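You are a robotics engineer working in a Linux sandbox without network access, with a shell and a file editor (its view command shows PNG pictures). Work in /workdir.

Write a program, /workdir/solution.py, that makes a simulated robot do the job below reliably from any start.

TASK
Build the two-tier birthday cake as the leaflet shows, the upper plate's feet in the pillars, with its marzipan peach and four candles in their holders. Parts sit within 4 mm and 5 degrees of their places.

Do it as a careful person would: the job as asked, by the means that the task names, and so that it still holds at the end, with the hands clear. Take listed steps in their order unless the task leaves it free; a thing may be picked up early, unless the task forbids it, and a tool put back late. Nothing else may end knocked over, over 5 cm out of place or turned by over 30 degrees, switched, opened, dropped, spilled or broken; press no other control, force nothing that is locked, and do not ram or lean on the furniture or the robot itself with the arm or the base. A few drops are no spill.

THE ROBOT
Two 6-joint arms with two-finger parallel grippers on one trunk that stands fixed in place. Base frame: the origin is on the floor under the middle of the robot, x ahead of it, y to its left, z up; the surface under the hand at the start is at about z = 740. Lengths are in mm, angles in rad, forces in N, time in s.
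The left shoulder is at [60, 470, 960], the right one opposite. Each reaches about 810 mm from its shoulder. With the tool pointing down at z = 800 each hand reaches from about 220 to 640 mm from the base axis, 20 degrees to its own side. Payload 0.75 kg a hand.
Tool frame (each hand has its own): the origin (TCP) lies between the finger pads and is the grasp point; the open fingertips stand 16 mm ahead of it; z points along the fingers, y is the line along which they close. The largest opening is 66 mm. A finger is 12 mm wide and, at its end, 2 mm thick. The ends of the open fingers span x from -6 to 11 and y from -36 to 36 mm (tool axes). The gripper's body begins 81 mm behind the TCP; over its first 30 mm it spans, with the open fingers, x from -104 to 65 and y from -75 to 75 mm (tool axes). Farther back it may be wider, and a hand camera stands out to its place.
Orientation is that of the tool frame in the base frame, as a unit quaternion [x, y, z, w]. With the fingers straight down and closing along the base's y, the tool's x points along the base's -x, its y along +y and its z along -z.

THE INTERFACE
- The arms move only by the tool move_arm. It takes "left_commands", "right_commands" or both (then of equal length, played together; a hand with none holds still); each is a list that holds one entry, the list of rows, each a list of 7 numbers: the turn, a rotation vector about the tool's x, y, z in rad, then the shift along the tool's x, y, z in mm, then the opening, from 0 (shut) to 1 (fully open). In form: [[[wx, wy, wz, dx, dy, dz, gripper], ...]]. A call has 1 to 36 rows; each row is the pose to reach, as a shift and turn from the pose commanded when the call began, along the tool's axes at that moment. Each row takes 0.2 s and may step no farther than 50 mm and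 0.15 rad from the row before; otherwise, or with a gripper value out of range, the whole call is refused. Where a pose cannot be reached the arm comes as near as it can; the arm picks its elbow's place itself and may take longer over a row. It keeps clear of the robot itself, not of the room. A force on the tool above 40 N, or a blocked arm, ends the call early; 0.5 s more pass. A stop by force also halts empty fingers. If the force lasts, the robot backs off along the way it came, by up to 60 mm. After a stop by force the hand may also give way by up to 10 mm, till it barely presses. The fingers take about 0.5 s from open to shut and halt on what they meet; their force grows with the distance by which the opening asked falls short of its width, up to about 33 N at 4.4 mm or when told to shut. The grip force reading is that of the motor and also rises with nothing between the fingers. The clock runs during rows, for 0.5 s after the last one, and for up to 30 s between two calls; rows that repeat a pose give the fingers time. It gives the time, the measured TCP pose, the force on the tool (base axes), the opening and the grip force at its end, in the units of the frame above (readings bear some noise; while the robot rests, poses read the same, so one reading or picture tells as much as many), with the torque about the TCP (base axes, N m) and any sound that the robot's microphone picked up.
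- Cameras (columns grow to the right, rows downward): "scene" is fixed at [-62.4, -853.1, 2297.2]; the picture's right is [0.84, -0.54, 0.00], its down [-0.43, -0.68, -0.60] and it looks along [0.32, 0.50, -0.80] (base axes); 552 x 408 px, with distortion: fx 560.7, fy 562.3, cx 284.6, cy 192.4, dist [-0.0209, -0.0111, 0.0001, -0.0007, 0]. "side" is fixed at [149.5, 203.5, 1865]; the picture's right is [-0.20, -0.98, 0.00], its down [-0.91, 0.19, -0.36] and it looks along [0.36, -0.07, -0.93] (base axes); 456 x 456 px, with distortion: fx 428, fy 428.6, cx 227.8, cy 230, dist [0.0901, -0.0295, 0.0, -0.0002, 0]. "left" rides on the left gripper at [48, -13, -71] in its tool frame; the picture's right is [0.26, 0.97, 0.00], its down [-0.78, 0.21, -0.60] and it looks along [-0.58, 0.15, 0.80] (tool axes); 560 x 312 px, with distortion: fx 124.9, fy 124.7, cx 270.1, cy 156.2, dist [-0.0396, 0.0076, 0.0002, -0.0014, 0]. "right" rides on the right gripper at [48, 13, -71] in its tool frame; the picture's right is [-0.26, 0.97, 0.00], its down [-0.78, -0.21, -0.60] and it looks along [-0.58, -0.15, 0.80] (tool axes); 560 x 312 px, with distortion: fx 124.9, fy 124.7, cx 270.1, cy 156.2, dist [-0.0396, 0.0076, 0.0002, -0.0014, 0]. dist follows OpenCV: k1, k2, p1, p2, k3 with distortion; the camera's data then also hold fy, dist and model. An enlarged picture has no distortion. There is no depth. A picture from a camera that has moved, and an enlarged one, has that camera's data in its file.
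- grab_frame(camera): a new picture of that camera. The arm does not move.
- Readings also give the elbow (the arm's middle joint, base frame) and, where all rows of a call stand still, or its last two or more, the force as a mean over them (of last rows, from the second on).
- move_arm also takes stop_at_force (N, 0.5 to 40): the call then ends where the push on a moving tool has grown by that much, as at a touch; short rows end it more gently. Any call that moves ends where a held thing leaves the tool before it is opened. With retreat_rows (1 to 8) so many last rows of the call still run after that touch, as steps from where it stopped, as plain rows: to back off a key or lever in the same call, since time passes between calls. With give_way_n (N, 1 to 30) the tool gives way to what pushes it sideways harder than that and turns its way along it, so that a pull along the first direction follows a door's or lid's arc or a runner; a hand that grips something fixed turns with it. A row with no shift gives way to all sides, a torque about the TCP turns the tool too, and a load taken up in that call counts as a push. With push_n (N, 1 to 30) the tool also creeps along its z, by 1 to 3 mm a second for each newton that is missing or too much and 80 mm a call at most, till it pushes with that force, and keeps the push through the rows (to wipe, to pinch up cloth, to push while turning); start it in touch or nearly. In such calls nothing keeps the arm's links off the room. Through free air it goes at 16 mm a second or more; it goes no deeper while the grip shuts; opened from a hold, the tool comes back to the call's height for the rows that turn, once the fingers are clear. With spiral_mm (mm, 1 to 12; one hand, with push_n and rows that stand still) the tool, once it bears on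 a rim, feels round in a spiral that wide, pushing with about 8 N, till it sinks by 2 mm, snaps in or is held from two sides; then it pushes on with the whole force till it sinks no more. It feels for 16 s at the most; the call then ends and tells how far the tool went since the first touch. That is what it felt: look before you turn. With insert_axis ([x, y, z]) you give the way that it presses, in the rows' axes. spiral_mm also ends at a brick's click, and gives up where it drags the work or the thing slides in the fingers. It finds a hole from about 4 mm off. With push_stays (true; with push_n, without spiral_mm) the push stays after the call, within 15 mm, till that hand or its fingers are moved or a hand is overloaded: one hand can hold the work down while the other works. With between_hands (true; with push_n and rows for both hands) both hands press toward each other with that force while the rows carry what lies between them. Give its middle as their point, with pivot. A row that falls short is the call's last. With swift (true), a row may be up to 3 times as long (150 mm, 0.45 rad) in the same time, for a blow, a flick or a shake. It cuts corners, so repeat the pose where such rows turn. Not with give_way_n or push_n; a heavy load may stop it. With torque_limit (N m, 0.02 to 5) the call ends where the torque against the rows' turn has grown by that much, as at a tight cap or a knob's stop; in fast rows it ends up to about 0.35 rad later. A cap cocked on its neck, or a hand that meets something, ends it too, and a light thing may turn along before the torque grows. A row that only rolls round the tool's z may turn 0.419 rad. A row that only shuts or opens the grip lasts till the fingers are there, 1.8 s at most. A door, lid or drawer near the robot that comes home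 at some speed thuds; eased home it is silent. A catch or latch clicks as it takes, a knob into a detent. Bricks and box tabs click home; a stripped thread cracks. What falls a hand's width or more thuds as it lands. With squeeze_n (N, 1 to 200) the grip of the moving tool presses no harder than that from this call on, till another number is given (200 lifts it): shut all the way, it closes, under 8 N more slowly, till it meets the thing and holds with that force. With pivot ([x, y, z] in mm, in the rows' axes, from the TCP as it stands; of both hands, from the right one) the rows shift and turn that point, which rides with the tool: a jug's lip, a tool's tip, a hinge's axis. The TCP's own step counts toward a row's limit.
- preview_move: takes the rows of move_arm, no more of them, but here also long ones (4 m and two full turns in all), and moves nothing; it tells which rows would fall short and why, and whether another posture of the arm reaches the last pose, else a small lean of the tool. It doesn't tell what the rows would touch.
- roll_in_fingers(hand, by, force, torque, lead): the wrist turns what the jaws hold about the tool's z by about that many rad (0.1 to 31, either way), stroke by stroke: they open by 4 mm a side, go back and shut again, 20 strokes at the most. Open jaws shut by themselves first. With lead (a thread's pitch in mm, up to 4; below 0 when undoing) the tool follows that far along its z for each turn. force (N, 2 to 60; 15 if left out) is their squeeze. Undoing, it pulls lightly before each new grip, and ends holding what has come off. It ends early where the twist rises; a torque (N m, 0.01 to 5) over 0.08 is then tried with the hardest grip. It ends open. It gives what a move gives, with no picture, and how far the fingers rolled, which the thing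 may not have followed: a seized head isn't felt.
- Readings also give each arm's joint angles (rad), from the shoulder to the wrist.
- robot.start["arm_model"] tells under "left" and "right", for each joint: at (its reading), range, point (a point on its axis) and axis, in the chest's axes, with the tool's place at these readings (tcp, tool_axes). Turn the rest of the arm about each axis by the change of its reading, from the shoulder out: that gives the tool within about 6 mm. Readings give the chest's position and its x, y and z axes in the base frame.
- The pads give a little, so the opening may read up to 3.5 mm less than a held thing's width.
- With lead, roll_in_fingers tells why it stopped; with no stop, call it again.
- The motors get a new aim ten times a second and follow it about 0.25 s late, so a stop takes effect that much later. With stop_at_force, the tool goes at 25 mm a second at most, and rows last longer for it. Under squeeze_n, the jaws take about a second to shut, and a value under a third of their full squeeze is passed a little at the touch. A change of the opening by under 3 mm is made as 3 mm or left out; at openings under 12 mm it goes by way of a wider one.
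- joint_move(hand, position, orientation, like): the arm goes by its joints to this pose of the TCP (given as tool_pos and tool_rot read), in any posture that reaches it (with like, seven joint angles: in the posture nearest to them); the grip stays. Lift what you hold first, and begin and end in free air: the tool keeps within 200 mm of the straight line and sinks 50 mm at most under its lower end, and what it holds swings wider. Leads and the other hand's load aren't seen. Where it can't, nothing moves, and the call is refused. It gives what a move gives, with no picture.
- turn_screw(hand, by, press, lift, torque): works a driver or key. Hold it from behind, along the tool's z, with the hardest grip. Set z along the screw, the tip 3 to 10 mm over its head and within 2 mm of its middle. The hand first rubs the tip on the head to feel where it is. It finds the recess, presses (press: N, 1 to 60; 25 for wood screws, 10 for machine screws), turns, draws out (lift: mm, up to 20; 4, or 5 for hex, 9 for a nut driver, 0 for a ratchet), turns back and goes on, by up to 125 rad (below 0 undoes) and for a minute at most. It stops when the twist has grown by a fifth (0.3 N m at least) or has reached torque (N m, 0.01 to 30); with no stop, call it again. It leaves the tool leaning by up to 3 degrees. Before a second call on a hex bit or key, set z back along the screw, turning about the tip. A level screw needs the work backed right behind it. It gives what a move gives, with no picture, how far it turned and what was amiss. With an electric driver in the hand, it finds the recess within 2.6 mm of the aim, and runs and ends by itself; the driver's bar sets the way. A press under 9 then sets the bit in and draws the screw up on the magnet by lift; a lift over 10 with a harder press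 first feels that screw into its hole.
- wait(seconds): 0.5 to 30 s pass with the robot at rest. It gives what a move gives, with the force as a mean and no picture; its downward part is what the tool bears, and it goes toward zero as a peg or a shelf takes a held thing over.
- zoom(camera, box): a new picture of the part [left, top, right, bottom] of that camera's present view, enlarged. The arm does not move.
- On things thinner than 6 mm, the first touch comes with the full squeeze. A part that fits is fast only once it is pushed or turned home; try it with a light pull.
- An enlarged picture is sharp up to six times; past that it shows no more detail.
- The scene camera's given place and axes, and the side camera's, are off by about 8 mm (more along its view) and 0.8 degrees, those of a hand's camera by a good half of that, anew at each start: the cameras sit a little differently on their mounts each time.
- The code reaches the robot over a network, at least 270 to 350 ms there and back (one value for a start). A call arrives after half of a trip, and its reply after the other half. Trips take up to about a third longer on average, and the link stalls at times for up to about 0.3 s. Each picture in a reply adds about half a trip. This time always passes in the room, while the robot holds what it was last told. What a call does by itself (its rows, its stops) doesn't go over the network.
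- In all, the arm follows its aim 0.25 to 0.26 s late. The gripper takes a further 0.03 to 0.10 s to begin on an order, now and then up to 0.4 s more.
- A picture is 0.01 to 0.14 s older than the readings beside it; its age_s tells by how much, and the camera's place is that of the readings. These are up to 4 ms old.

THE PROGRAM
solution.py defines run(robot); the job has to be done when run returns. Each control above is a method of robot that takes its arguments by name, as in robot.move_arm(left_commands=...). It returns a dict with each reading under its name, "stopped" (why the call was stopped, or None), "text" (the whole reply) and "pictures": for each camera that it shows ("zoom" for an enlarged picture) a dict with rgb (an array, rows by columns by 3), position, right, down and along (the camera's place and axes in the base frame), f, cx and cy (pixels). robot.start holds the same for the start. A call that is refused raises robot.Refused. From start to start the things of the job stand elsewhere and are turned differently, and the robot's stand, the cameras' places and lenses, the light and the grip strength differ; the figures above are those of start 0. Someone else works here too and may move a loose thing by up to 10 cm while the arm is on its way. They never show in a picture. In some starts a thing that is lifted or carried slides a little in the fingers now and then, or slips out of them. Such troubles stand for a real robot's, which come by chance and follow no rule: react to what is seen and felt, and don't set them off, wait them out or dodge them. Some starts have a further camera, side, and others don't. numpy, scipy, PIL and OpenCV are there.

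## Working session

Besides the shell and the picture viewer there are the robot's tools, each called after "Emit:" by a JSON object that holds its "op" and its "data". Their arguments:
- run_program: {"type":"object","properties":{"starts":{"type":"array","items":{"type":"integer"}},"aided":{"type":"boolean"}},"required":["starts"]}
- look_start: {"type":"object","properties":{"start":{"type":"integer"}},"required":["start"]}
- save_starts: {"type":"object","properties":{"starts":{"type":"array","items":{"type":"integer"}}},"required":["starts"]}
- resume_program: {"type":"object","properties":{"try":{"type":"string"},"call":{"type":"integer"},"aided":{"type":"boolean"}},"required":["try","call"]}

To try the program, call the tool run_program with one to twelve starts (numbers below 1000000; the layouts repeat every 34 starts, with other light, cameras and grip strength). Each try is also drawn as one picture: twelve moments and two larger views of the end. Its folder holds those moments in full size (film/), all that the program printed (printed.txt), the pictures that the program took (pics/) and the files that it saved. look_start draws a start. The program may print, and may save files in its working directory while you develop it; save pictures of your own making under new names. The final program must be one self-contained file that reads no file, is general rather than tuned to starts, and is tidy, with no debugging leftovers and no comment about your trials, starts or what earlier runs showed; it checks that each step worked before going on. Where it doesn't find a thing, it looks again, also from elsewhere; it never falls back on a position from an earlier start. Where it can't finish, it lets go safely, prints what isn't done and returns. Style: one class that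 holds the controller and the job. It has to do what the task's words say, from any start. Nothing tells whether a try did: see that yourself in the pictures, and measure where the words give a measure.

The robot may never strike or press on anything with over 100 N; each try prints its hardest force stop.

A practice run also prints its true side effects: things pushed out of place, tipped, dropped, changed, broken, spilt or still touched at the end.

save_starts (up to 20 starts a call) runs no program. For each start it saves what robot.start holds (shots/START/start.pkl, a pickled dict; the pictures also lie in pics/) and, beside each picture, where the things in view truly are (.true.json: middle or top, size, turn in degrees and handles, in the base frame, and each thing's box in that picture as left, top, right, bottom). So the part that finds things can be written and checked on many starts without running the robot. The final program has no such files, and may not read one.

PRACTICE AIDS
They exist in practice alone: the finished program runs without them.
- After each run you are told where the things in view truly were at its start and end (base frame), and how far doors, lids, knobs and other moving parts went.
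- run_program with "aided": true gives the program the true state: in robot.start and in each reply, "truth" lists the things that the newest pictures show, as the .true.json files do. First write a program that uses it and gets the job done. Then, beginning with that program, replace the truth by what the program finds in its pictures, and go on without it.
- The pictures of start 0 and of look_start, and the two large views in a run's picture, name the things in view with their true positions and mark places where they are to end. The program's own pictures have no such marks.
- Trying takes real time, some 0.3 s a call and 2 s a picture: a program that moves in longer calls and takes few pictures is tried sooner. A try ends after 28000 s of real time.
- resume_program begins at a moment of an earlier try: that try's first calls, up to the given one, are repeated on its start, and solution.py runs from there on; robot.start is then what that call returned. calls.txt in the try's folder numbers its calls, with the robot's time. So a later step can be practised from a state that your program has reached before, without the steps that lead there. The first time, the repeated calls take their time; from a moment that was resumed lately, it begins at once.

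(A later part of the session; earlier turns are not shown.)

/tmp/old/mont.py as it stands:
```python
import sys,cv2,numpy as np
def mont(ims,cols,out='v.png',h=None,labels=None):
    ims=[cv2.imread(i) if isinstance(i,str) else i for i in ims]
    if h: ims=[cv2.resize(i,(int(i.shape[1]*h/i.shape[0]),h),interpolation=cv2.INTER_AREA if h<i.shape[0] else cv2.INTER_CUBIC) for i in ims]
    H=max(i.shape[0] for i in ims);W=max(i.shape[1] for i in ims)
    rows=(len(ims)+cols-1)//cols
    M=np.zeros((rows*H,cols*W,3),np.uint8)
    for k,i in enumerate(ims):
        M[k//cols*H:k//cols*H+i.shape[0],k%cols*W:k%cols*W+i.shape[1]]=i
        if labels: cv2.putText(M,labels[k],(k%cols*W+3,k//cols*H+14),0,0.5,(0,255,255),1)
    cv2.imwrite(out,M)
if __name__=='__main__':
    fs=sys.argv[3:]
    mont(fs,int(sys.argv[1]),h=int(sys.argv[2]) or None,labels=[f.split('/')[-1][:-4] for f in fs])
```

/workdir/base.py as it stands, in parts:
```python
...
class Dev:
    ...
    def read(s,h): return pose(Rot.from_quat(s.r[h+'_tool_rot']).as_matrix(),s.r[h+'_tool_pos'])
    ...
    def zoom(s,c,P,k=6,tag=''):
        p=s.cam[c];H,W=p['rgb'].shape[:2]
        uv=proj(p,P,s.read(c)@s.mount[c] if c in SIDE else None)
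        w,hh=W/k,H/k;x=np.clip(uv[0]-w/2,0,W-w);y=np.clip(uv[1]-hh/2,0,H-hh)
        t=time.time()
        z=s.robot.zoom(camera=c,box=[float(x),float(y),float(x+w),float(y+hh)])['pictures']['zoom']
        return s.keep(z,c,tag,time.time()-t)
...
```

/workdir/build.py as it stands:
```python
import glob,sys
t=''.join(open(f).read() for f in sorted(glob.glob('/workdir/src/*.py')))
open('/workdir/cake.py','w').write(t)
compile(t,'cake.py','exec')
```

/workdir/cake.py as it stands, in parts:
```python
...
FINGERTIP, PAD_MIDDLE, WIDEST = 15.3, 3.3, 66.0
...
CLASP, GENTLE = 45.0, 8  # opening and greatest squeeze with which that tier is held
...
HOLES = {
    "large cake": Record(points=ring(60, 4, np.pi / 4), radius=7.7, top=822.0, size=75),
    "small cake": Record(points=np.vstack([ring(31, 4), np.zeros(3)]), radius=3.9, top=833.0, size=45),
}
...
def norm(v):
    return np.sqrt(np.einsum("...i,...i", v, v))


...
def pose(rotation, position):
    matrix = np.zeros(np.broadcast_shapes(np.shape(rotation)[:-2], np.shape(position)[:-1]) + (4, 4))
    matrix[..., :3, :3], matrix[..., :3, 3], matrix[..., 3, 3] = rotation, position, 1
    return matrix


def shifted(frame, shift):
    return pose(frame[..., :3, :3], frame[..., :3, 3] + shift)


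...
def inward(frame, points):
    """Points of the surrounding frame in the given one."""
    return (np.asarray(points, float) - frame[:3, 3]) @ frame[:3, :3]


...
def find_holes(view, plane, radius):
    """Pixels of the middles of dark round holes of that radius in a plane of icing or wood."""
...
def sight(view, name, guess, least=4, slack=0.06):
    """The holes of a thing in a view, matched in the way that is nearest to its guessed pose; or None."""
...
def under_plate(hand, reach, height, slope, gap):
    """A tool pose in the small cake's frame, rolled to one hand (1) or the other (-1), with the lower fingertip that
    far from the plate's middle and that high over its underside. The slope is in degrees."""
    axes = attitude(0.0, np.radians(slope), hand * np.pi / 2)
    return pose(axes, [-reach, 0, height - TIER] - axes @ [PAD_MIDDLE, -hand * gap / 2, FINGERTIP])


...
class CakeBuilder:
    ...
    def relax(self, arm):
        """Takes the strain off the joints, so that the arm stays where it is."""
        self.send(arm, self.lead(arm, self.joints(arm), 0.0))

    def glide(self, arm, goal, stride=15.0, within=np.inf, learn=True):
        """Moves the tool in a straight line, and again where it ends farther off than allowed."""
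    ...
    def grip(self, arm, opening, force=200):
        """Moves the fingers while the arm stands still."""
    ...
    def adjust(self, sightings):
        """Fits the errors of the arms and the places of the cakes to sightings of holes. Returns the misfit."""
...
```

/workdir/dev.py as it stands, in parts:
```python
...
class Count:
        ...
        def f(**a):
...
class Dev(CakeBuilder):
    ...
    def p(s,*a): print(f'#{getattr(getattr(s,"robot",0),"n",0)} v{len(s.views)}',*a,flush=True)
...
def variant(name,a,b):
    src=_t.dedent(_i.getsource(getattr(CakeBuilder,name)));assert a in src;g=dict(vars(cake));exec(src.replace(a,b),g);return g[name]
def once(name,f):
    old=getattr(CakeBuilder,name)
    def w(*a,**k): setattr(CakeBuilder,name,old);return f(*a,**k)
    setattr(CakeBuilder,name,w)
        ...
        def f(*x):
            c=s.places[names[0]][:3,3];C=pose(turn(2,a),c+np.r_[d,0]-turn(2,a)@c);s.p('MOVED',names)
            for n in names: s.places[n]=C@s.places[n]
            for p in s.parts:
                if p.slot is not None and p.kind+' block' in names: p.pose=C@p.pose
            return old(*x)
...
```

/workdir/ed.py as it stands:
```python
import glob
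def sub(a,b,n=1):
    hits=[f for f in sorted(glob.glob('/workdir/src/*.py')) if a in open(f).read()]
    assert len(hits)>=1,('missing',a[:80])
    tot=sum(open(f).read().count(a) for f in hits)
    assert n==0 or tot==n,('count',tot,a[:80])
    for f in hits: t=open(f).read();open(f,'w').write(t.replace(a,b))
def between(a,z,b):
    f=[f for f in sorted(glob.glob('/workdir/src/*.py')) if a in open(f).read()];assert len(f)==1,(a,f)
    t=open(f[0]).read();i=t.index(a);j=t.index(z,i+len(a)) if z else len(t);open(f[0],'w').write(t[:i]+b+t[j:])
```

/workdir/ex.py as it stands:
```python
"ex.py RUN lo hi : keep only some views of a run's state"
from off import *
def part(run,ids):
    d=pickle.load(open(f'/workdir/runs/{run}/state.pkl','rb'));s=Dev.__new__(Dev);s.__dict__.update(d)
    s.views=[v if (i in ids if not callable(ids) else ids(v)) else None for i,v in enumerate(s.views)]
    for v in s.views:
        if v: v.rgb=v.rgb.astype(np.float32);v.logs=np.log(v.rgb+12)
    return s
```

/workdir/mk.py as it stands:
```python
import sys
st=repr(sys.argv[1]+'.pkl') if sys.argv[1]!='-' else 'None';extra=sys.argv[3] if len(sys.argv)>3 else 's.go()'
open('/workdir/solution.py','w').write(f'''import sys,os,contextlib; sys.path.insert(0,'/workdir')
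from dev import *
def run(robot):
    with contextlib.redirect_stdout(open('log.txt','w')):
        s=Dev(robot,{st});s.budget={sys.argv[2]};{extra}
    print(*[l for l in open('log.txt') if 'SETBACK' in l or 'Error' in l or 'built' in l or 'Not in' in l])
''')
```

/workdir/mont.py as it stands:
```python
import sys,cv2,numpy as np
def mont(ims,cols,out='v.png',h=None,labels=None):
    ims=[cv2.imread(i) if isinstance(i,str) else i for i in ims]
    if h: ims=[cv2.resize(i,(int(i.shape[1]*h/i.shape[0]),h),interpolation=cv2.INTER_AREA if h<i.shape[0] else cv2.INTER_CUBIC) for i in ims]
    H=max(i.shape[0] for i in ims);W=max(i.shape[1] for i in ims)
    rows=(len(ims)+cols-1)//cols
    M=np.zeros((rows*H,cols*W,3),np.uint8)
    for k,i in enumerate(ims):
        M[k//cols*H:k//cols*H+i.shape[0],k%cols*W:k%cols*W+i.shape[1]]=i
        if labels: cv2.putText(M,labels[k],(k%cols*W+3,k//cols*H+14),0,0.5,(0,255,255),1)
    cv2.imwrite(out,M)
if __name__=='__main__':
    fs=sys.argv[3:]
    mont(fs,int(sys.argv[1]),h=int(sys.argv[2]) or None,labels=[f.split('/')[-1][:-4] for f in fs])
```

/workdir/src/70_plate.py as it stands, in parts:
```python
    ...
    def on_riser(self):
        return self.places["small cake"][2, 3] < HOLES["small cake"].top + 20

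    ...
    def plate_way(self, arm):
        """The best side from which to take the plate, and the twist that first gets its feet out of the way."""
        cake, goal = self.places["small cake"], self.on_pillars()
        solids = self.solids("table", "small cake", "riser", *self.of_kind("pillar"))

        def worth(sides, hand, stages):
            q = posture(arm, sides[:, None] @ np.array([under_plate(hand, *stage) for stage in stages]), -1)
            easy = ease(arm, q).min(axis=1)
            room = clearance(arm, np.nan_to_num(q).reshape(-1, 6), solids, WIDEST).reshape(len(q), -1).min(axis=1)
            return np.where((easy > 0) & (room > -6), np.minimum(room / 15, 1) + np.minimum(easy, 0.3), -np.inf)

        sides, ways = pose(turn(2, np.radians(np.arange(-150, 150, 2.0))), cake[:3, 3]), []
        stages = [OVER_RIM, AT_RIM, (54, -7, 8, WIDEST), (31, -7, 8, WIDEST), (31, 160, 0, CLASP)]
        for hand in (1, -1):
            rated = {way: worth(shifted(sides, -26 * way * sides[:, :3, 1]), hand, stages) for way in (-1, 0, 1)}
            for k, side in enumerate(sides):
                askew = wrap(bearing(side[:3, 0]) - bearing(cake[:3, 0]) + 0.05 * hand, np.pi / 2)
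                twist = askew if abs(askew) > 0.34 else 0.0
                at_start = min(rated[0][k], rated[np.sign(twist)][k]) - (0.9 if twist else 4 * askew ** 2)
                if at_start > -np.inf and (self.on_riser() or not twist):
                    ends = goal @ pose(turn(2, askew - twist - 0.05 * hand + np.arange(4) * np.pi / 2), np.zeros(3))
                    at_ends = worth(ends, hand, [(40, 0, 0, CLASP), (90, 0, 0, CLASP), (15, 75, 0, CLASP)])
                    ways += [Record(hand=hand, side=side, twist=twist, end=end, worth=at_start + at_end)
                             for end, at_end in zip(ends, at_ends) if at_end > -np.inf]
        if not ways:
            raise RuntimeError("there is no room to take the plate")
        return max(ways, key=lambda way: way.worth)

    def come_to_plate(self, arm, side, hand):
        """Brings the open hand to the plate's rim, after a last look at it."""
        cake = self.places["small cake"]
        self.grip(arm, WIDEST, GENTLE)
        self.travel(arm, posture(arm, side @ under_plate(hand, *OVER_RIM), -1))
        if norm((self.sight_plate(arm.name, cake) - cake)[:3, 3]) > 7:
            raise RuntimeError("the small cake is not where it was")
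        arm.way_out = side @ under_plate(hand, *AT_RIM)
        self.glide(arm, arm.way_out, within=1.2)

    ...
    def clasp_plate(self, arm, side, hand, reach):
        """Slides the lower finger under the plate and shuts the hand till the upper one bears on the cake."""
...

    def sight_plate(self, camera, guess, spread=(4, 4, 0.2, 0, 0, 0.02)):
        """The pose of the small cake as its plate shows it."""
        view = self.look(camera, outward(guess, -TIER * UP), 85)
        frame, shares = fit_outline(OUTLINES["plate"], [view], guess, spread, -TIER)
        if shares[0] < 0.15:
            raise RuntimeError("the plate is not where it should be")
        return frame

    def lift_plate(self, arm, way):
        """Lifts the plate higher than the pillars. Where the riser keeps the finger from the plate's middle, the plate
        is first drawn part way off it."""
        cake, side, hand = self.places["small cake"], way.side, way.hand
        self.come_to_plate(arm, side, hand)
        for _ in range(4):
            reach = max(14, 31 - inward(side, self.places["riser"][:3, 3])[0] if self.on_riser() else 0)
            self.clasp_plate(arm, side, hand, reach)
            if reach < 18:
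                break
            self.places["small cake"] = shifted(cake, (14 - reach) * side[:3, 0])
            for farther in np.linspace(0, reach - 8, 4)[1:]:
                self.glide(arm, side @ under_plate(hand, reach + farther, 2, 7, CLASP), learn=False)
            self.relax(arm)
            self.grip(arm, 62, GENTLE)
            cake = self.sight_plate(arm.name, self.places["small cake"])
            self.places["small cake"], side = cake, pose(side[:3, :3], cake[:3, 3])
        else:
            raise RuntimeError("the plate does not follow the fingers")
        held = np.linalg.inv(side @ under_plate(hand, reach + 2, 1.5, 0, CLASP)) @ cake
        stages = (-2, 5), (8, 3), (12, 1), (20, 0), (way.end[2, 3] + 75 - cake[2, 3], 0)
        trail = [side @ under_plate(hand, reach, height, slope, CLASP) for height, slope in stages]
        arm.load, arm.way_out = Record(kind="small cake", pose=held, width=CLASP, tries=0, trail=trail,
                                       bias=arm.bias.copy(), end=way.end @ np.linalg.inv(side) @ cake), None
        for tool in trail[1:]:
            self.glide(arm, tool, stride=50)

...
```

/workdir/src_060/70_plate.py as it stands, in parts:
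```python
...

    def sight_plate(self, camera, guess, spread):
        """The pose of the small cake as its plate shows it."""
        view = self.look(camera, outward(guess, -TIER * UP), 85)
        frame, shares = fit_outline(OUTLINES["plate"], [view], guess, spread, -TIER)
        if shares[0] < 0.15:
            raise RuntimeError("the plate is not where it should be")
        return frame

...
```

```bash
cd /workdir; python3 - <<'E'
from ed import *
sub('''        cake = self.places["small cake"]
        self.grip(arm, WIDEST, GENTLE)
''','''        self.grip(arm, WIDEST, GENTLE)
''')
sub('''        if norm((self.sight_plate(arm.name, cake) - cake)[:3, 3]) > 7:
            raise RuntimeError("the small cake is not where it was")
''','''        self.check_plate(arm)
''')
sub('def sight_plate(self, camera, guess, spread=(4, 4, 0.2, 0, 0, 0.02)):','def sight_plate(self, camera, guess, spread):')
s=open('src/70_plate.py').read()
a=s.index('    def lift_plate');b=s.index('        held = np.linalg.inv(side @ under_plate(hand, reach + 2')
s=s[:a]+'''    def check_plate(self, arm):
        """Makes sure that the small cake stands about where it should. Returns the pose in which the hand sees it."""
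        cake = self.places["small cake"]
        seen = self.sight_plate(arm.name, cake, [4, 4, 0.2, 0, 0, 0.02])
        if norm((seen - cake)[:2, 3]) > 4:
            raise RuntimeError("the plate is not where it should be")
        return seen

    def reach_under(self, side):
        """How near to the plate's middle the lower finger can come from that side."""
        return max(14, 31 - inward(side, self.places["riser"][:3, 3])[0] if self.on_riser() else 0)

    def draw_plate(self, arm, side, hand):
        """Draws the plate part way off the riser, which keeps the finger from its middle."""
        reach = self.reach_under(side)
        shift = (14 - reach) * side[:3, 0]
        self.clasp_plate(arm, side, hand, reach)
        self.places["small cake"], arm.way_out = shifted(self.places["small cake"], shift), shifted(arm.way_out, shift)
        for farther in np.linspace(0, reach - 8, 4)[1:]:
            self.glide(arm, side @ under_plate(hand, reach + farther, 2, 7, CLASP), learn=False)
        self.relax(arm)
        self.grip(arm, 62, GENTLE)
        self.places["small cake"] = self.check_plate(arm)

    def lift_plate(self, arm, way):
        """Lifts the plate higher than the pillars."""
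        self.come_to_plate(arm, way.side, way.hand)
        if self.reach_under(way.side) > 18:
            self.draw_plate(arm, way.side, way.hand)
        cake, hand = self.places["small cake"], way.hand
        side = pose(way.side[:3, :3], cake[:3, 3])
        reach = self.reach_under(side)
        self.clasp_plate(arm, side, hand, reach)
'''+s[b:]
open('src/70_plate.py','w').write(s)
sub('''(0.9 if twist else 4 * askew ** 2)
''','''(0.9 if twist else 4 * askew ** 2)
                at_start -= self.reach_under(side) / 10
''')
E
python3 build.py; cat src/20_vision.py; cat > t9.py <<'E'
from off import *
rows=[]
for d in sorted(glob.glob('runs/0[456]*_start*')):
    if not os.path.exists(d+'/calls.txt'): continue
    fs=sorted(glob.glob(d+'/pics/*_zoom.png'),key=lambda f:int(f.split('/')[-1].split('_')[0]))
    if len(fs)<100: continue
    st=lambda F:(np.mean([cv2.imread(f).mean() for f in F]),np.mean([(cv2.imread(f).min(axis=2)>245).mean() for f in F]),np.mean([(cv2.imread(f).max(axis=2)>250).mean() for f in F]))
    rows+=[(*st(fs[5:15]),d[5:],'L'),(*st(fs[20:29]),d[5:],'R')]
rows.sort()
print(len(rows),np.percentile([r[0] for r in rows],[5,25,50,75,95]))
for r in rows[:5]+rows[-12:]: print(np.array(r[:3]),r[3:])
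E
python3 t9.py; ls runs/063_start149/pics | sort -n | head -12
```

```text
# ---------------------------------------------------------------- pictures

def stated_pose(picture):
    axes = np.array([picture["right"], picture["down"], picture["along"]]).T
    return pose(Rotation.from_matrix(axes).as_matrix(), picture["position"])


def as_view(camera, picture, frame):
    rgb = cv2.GaussianBlur(picture["rgb"].astype(np.float32), (0, 0), 0.7)
    return Record(camera=camera, pose=frame, rgb=rgb, logs=np.log(rgb + 12),
                  focal=np.array([picture["f"], picture.get("fy", picture["f"])]),
                  centre=np.array([picture["cx"], picture["cy"]]))


def project(view, points, frame=None):
    """Pixels of points; frame stands in for the view's own pose."""
    local = inward(view.pose if frame is None else frame, points)
    return local[..., :2] / np.maximum(local[..., 2:], 1.0) * view.focal + view.centre


def rays(view, pixels):
    """Directions in which the pixels look."""
    flat = (np.asarray(pixels, float) - view.centre) / view.focal
    return unit(np.concatenate([flat, np.ones_like(flat[..., :1])], axis=-1)) @ view.pose[:3, :3].T


def on_plane(view, pixels, origin, normal=UP):
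    """Where the pixels' rays meet a plane."""
    eye, along = view.pose[:3, 3], rays(view, pixels)
    return eye + along * (np.dot(origin - eye, normal) / (along @ normal))[..., None]


def sight_axes(view, point):
    """The level and the upward direction across the line of sight to a point."""
    return across(unit(point - view.pose[:3, 3]))


def scale_at(view, point):
    """Pixels per mm at a point."""
    return view.focal[0] / max(inward(view.pose, point)[2], 10.0)


def in_picture(view, pixels, margin=0):
    size = np.array(view.rgb.shape[1::-1])
    return np.all((pixels >= margin) & (pixels <= size - 1 - margin), axis=-1)


def sample(image, pixels):
    return ndimage.map_coordinates(image, [pixels[..., 1], pixels[..., 0]], order=1, mode="nearest")


def colours_at(view, points):
    """Logarithmic colours that the view shows at the points; NaN outside of it."""
    pixels = project(view, points).astype(np.float32).reshape(-1, points.shape[-2], 2)
    return cv2.remap(view.logs, pixels, None, cv2.INTER_LINEAR, borderValue=(np.nan,) * 3).reshape(points.shape)


def blanked(view, clouds):
    """The view without what lies within the bounds of each cloud of points."""
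    logs = view.logs.copy()
    for cloud in clouds:
        if inward(view.pose, cloud)[:, 2].min() > 10:
            cv2.fillConvexPoly(logs, cv2.convexHull(project(view, cloud).astype(np.int32)), (np.nan,) * 3)
    return Record(**{**vars(view), "logs": logs})


def fit_circle(points):
    """Centre, radius and misfit of the circle through most of the points."""
    keep = np.ones(len(points), bool)
    for _ in range(3):
        terms = np.linalg.lstsq(np.c_[2 * points[keep], np.ones(keep.sum())],
                                np.sum(points[keep] ** 2, axis=1), rcond=None)[0]
        distance = norm(points - terms[:2])
        miss = np.abs(distance - np.median(distance))
        keep = miss <= 3 * np.median(miss) + 1e-6
    return terms[:2], np.median(distance), np.percentile(miss, 75)


def find_holes(view, plane, radius):
    """Pixels of the middles of dark round holes of that radius in a plane of icing or wood."""
    light = view.rgb.sum(axis=2) + 1
    width = int(np.clip(4 * radius * scale_at(view, plane[:3, 3]), 9, 151)) | 1
    dark = light < 0.6 * cv2.morphologyEx(light, cv2.MORPH_CLOSE, np.ones((width, width), np.uint8))
    _, _, stats, middles = cv2.connectedComponentsWithStats(dark.astype(np.uint8))
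    small = (stats[:, 4] >= 5) & (stats[:, 2:4].max(axis=1) < width)
    spokes, steps = ring(1.0, 36), radius * np.linspace(1.7, 0.3, 57)
    found = []
    for pixel in middles[small]:
        middle = inward(plane, on_plane(view, pixel, plane[:3, 3], plane[:3, 2]))
        around = project(view, outward(plane, middle + 1.55 * radius * spokes))
        if not in_picture(view, around).all():
            continue
        red, green, blue = view.rgb[tuple(np.round(around).astype(int).T[::-1])].T
        if np.mean((red > 0.95 * green) & (red > 1.1 * blue) & (red > 60)) < 0.85:
            continue
        for _ in range(2):
            level = sample(light, project(view, outward(plane, middle + steps[None, :, None] * spokes[:, None])))
            level /= level[:, :10].mean(axis=1, keepdims=True)
            edge = middle + steps[np.argmax(level < 0.86, axis=1), None] * spokes
            middle[:2], size, misfit = fit_circle(edge[:, :2])
        if 0.72 < size / radius < 1.28 and misfit < 0.1 * radius:
            found.append(project(view, outward(plane, middle)))
    return np.reshape(found, (-1, 2))


def match_pattern(seen, pattern, least, tolerance):
    """Ways to lay a flat pattern on points in a plane: (pose, pattern indices, point indices), the fullest only."""
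    matches = []
    for a, b in itertools.combinations(range(len(seen)), 2):
        for i, j in itertools.permutations(range(len(pattern)), 2):
            span, model = seen[b] - seen[a], pattern[j] - pattern[i]
            if abs(norm(span) - norm(model)) > tolerance:
                continue
            axes = turn(2, bearing(span) - bearing(model))
            frame = pose(axes, (seen[a] + seen[b] - axes @ (pattern[i] + pattern[j])) / 2)
            gaps = norm(outward(frame, pattern)[:, None] - seen)
            hit = np.flatnonzero(gaps.min(axis=1) < tolerance)
            if len(hit) >= least:
                matches.append((frame, hit, gaps.argmin(axis=1)[hit]))
    most = max((len(match[1]) for match in matches), default=0)
    return [match for match in matches if len(match[1]) == most]


def sight(view, name, guess, least=4, slack=0.06):
    """The holes of a thing in a view, matched in the way that is nearest to its guessed pose; or None."""
    model = HOLES[name]
    pixels = find_holes(view, guess, model.radius)
    seen = inward(guess, on_plane(view, pixels, guess[:3, 3], guess[:3, 2]))
    nearest = np.argsort(norm(seen))[:12]
    matches = match_pattern(seen[nearest], model.points, least, slack * model.size)
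    if not matches:
        return None
    frame, index, order = min(matches, key=lambda match: norm(outward(match[0], model.points) - model.points).sum())
    return Record(view=view, name=name, index=index, pixels=pixels[nearest][order], pose=guess @ frame)


208 [107.94 119.45 127.8  136.75 148.12]
[86.88  0.    0.  ] ('046_start50', 'R')
[89.98  0.    0.  ] ('054_start124', 'R')
[91.99  0.    0.  ] ('045_start50', 'R')
[101.02   0.     0.  ] ('050_start76', 'R')
[104.31   0.     0.  ] ('060_start141', 'R')
[148.08   0.03   0.26] ('054_start127', 'L')
[148.14   0.02   0.24] ('063_start151', 'L')
[148.2    0.01   0.23] ('045_start59', 'L')
[148.2    0.01   0.32] ('051_start95', 'L')
[148.66   0.03   0.29] ('054_start120', 'R')
[149.72   0.02   0.29] ('053_start102', 'L')
[149.76   0.02   0.28] ('054_start128', 'L')
[150.83   0.02   0.29] ('044_start59', 'R')
[153.98   0.02   0.36] ('059_start139', 'L')
[154.61   0.02   0.34] ('063_start150', 'L')
[161.44   0.02   0.4 ] ('044_start47', 'L')
[196.16   0.24   0.37] ('063_start149', 'R')
000_left.json
000_left.png
000_right.json
000_right.png
000_scene.json
000_scene.png
000_side.json
000_side.png
013_zoom.json
013_zoom.png
014_zoom.json
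014_zoom.png
```

```bash
cd /workdir; cat > solution.py <<'E'
def run(robot):
    def show(n, p): print(n, p['rgb'].mean().round(), (p['rgb'].min(axis=2) > 245).mean().round(2))
    box = [150, 40, 450, 207]
    for k in range(2): show('zoom', robot.zoom(camera='right', box=box)['pictures']['zoom'])
    for k in range(4):
        show('grab', robot.grab_frame(camera='right')['pictures']['right'])
        show('zoom', robot.zoom(camera='right', box=box)['pictures']['zoom'])
E
python3 - <<'E'
from off import *
d='runs/063_start149'
fs=sorted(glob.glob(d+'/pics/*_zoom.png'),key=lambda f:int(f.split('/')[-1].split('_')[0]))
print([int(cv2.imread(f).mean()) for f in fs[:90]])
print([int(cv2.imread(f'{d}/pics/000_{n}.png').mean()) for n in('left','right')])
m=sorted((int(cv2.imread(f).mean()),f.split('/')[1],f[-9:-4]) for f in glob.glob('shots/*/pics/*_right.png')+glob.glob('shots/*/pics/*_left.png'));print(len(m),m[:6],m[len(m)//2],m[-6:])
E
```

```text
[92, 126, 92, 95, 132, 139, 122, 144, 135, 131, 154, 142, 141, 148, 141, 80, 106, 111, 113, 192, 198, 200, 194, 176, 198, 193, 203, 204, 194, 191, 92, 134, 92, 95, 152, 140, 125, 137, 138, 138, 158, 153, 140, 148, 145, 78, 99, 95, 104, 194, 202, 219, 190, 182, 168, 188, 188, 187, 202, 197, 92, 134, 92, 95, 114, 139, 124, 148, 131, 144, 147, 147, 137, 156, 125, 100, 96, 90, 119, 194, 193, 193, 183, 188, 207, 185, 208, 200, 207, 190]
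[76, 161]
188 [(60, '234', '_left'), (61, '20', '_left'), (62, '246', '_left'), (63, '232', '_left'), (64, '30', '_left'), (65, '21', '_left')] (81, '222', '_left') [(113, '23', 'right'), (115, '205', 'right'), (118, '246', 'right'), (125, '11', 'right'), (129, '253', 'right'), (130, '10', 'right')]
```

Emit:
{"op": "resume_program", "data": {"try": "063_start149", "call": 113}}

```text
start 149: the program ran to its end; ended at 134 s after 10 calls; force stops 0; side effects: none; picture: runs/064_start149/film.png
truly, at the start (base frame, mm): cake pillar middle [533.0, 293.0, 803.0], turned -102.0 degrees; cake pillar middle [523.0, 244.0, 803.0], turned -102.0 degrees; cake pillar middle [582.0, 282.0, 803.0], turned -102.0 degrees; cake pillar middle [572.0, 233.0, 803.0], turned -102.0 degrees; small cake middle [599.0, 428.0, 804.0], turned -91.0 degrees; candle holder middle [643.0, -231.0, 748.0], turned 145.0 degrees; birthday candle middle [569.0, -138.0, 776.0], turned -92.0 degrees; candle holder middle [527.0, -414.0, 748.0], turned 98.0 degrees; birthday candle middle [567.0, -183.0, 776.0], turned -92.0 degrees; candle holder middle [562.0, -422.0, 748.0], turned 116.0 degrees; birthday candle middle [565.0, -228.0, 776.0], turned -92.0 degrees; candle holder middle [457.0, -389.0, 748.0], turned 93.0 degrees; birthday candle middle [564.0, -273.0, 776.0], turned -92.0 degrees; marzipan peach middle [386.0, -246.0, 749.0], turned 137.0 degrees; candle block middle [541.0, -224.0, 753.0], turned -92.0 degrees; large cake middle [579.0, 30.0, 781.0], turned -90.0 degrees
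truly, at the end (base frame, mm): cake pillar middle [533.0, 293.0, 803.0], turned -102.0 degrees; cake pillar middle [523.0, 244.0, 803.0], turned -102.0 degrees; cake pillar middle [582.0, 282.0, 803.0], turned -102.0 degrees; cake pillar middle [572.0, 233.0, 803.0], turned -102.0 degrees; small cake middle [599.0, 428.0, 804.0], turned -91.0 degrees; candle holder middle [643.0, -231.0, 748.0], turned 145.0 degrees; candle holder middle [527.0, -414.0, 748.0], turned 98.0 degrees; candle holder middle [562.0, -422.0, 748.0], turned 116.0 degrees; birthday candle middle [565.0, -228.0, 776.0], turned -92.0 degrees; candle holder middle [457.0, -389.0, 748.0], turned 93.0 degrees; birthday candle middle [564.0, -273.0, 776.0], turned -92.0 degrees; marzipan peach middle [386.0, -246.0, 749.0], turned 137.0 degrees; large cake middle [579.0, 30.0, 781.0], turned -90.0 degrees; candle block middle [541.0, -224.0, 753.0], turned -92.0 degrees; birthday cake leaflet middle [821.0, -200.0, 873.0], turned -89.0 degrees; pillar block middle [552.0, 263.0, 760.0], turned -102.0 degrees
zoom 129.0 0.03
zoom 143.0 0.12
grab 140.0 0.12
zoom 139.0 0.12
grab 135.0 0.12
zoom 146.0 0.12
grab 136.0 0.12
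zoom 136.0 0.12
grab 142.0 0.13
zoom 150.0 0.12
```

```bash
cd /workdir; cp cake.py solution.py; python3 - <<'E'
from ed import *
sub('''        if np.mean((red > 0.95 * green) & (red > 1.1 * blue) & (red > 60)) < 0.85:''','''        if np.mean((red > 0.95 * green) & (red > np.clip(1.1 * blue, 60, 235))) < 0.85:''')
sub('''in a plane of icing or wood."""''','''in a plane of icing, which may be overexposed."""''')
E
python3 build.py; cat > t8.py <<'E'
from ex import *
s=part('063_start149',range(90))
S=[]
for r in range(3):
  S=[]
  for i in range(30*r+4,30*r+30):
    v=s.views[i];n='small cake' if 15<=i%30<19 else 'large cake'
    x=sight(v,n,s.places[n],slack=0.22);print(v.camera[0],len(find_holes(v,s.places[n],HOLES[n].radius)),int(bool(x)),end=' | ')
    if x: S.append(x)
  print();print(s.adjust(S),s.arms['right'].errors*np.r_[[1000]*8,1,1,1,1000,1000,1,1,1,1000,1000,1000],s.places['large cake'][:3,3])
E
python3 t8.py
```

```text
l 5 1 | l 4 1 | l 4 1 | l 4 1 | l 4 1 | l 4 1 | l 4 1 | l 4 1 | l 4 1 | l 4 1 | l 4 1 | l 6 1 | l 7 1 | l 7 1 | l 6 1 | r 4 1 | r 4 1 | r 4 1 | r 4 1 | r 4 1 | r 6 1 | r 4 1 | r 4 1 | r 4 1 | r 5 1 | r 4 1 | 
0.46325168506673614 [-10.8   -3.1    5.78  21.86  17.9  -15.87  -1.13   5.83   2.59  -1.46   0.93  -3.23  -1.63  -5.9   -0.02  -0.47   6.56  -1.98  -0.23] [578.53  27.66 822.  ]
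l 4 1 | l 4 1 | l 4 1 | l 4 1 | l 4 1 | l 4 1 | l 4 1 | l 4 1 | l 4 1 | l 4 1 | l 4 1 | l 7 1 | l 6 1 | l 6 1 | l 5 1 | r 4 1 | r 5 1 | r 4 1 | r 4 1 | r 4 1 | r 4 1 | r 5 1 | r 4 1 | r 4 1 | r 4 1 | r 4 1 | 
0.345854382349906 [-10.75  -1.24   4.8   21.37  18.35 -14.9    0.34   2.76   2.42  -1.1    1.24  -3.61  -2.93  -6.64   0.44  -0.69   7.76   0.29  -0.25] [578.53  27.69 822.  ]
l 4 1 | l 4 1 | l 4 1 | l 4 1 | l 4 1 | l 4 1 | l 4 1 | l 4 1 | l 4 1 | l 4 1 | l 4 1 | l 6 1 | l 6 1 | l 7 1 | l 6 1 | r 5 1 | r 4 1 | r 4 1 | r 4 1 | r 4 1 | r 4 1 | r 4 1 | r 4 1 | r 4 1 | r 4 1 | r 4 1 | 
0.3991528592504514 [-11.    -2.59   6.84  21.61  17.73 -15.78   1.21   0.6    2.53  -0.82   1.25  -2.73  -2.07  -6.32  -0.2   -0.93   6.08  -0.38  -0.23] [578.35  27.69 822.  ]
```

```bash
cd /workdir; cat >> dev.py <<'E'
def here(): return int(os.getcwd().split('start')[-1])
def glare(s,table):
    if here() not in table: return
    cam,g=table[here()];old=cake.as_view
    def as_view(c,p,f): return old(c,{**p,'rgb':np.clip(p['rgb']*float(g),0,255)} if c==cam else p,f)
    cake.as_view=as_view
def replate(s,starts):
    if here() in starts: once('draw_plate',variant('draw_plate','self.places["small cake"] = self.check_plate(arm)','self.check_plate(arm);raise RuntimeError("drill")'))
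E
cp -r src src_065; python3 mk.py - 10 "glare(s,{161:('right',1.9),162:('right',1.9),163:('left',1.5)});replate(s,(157,160,164));s.go()"
```

```text
(no output)
```

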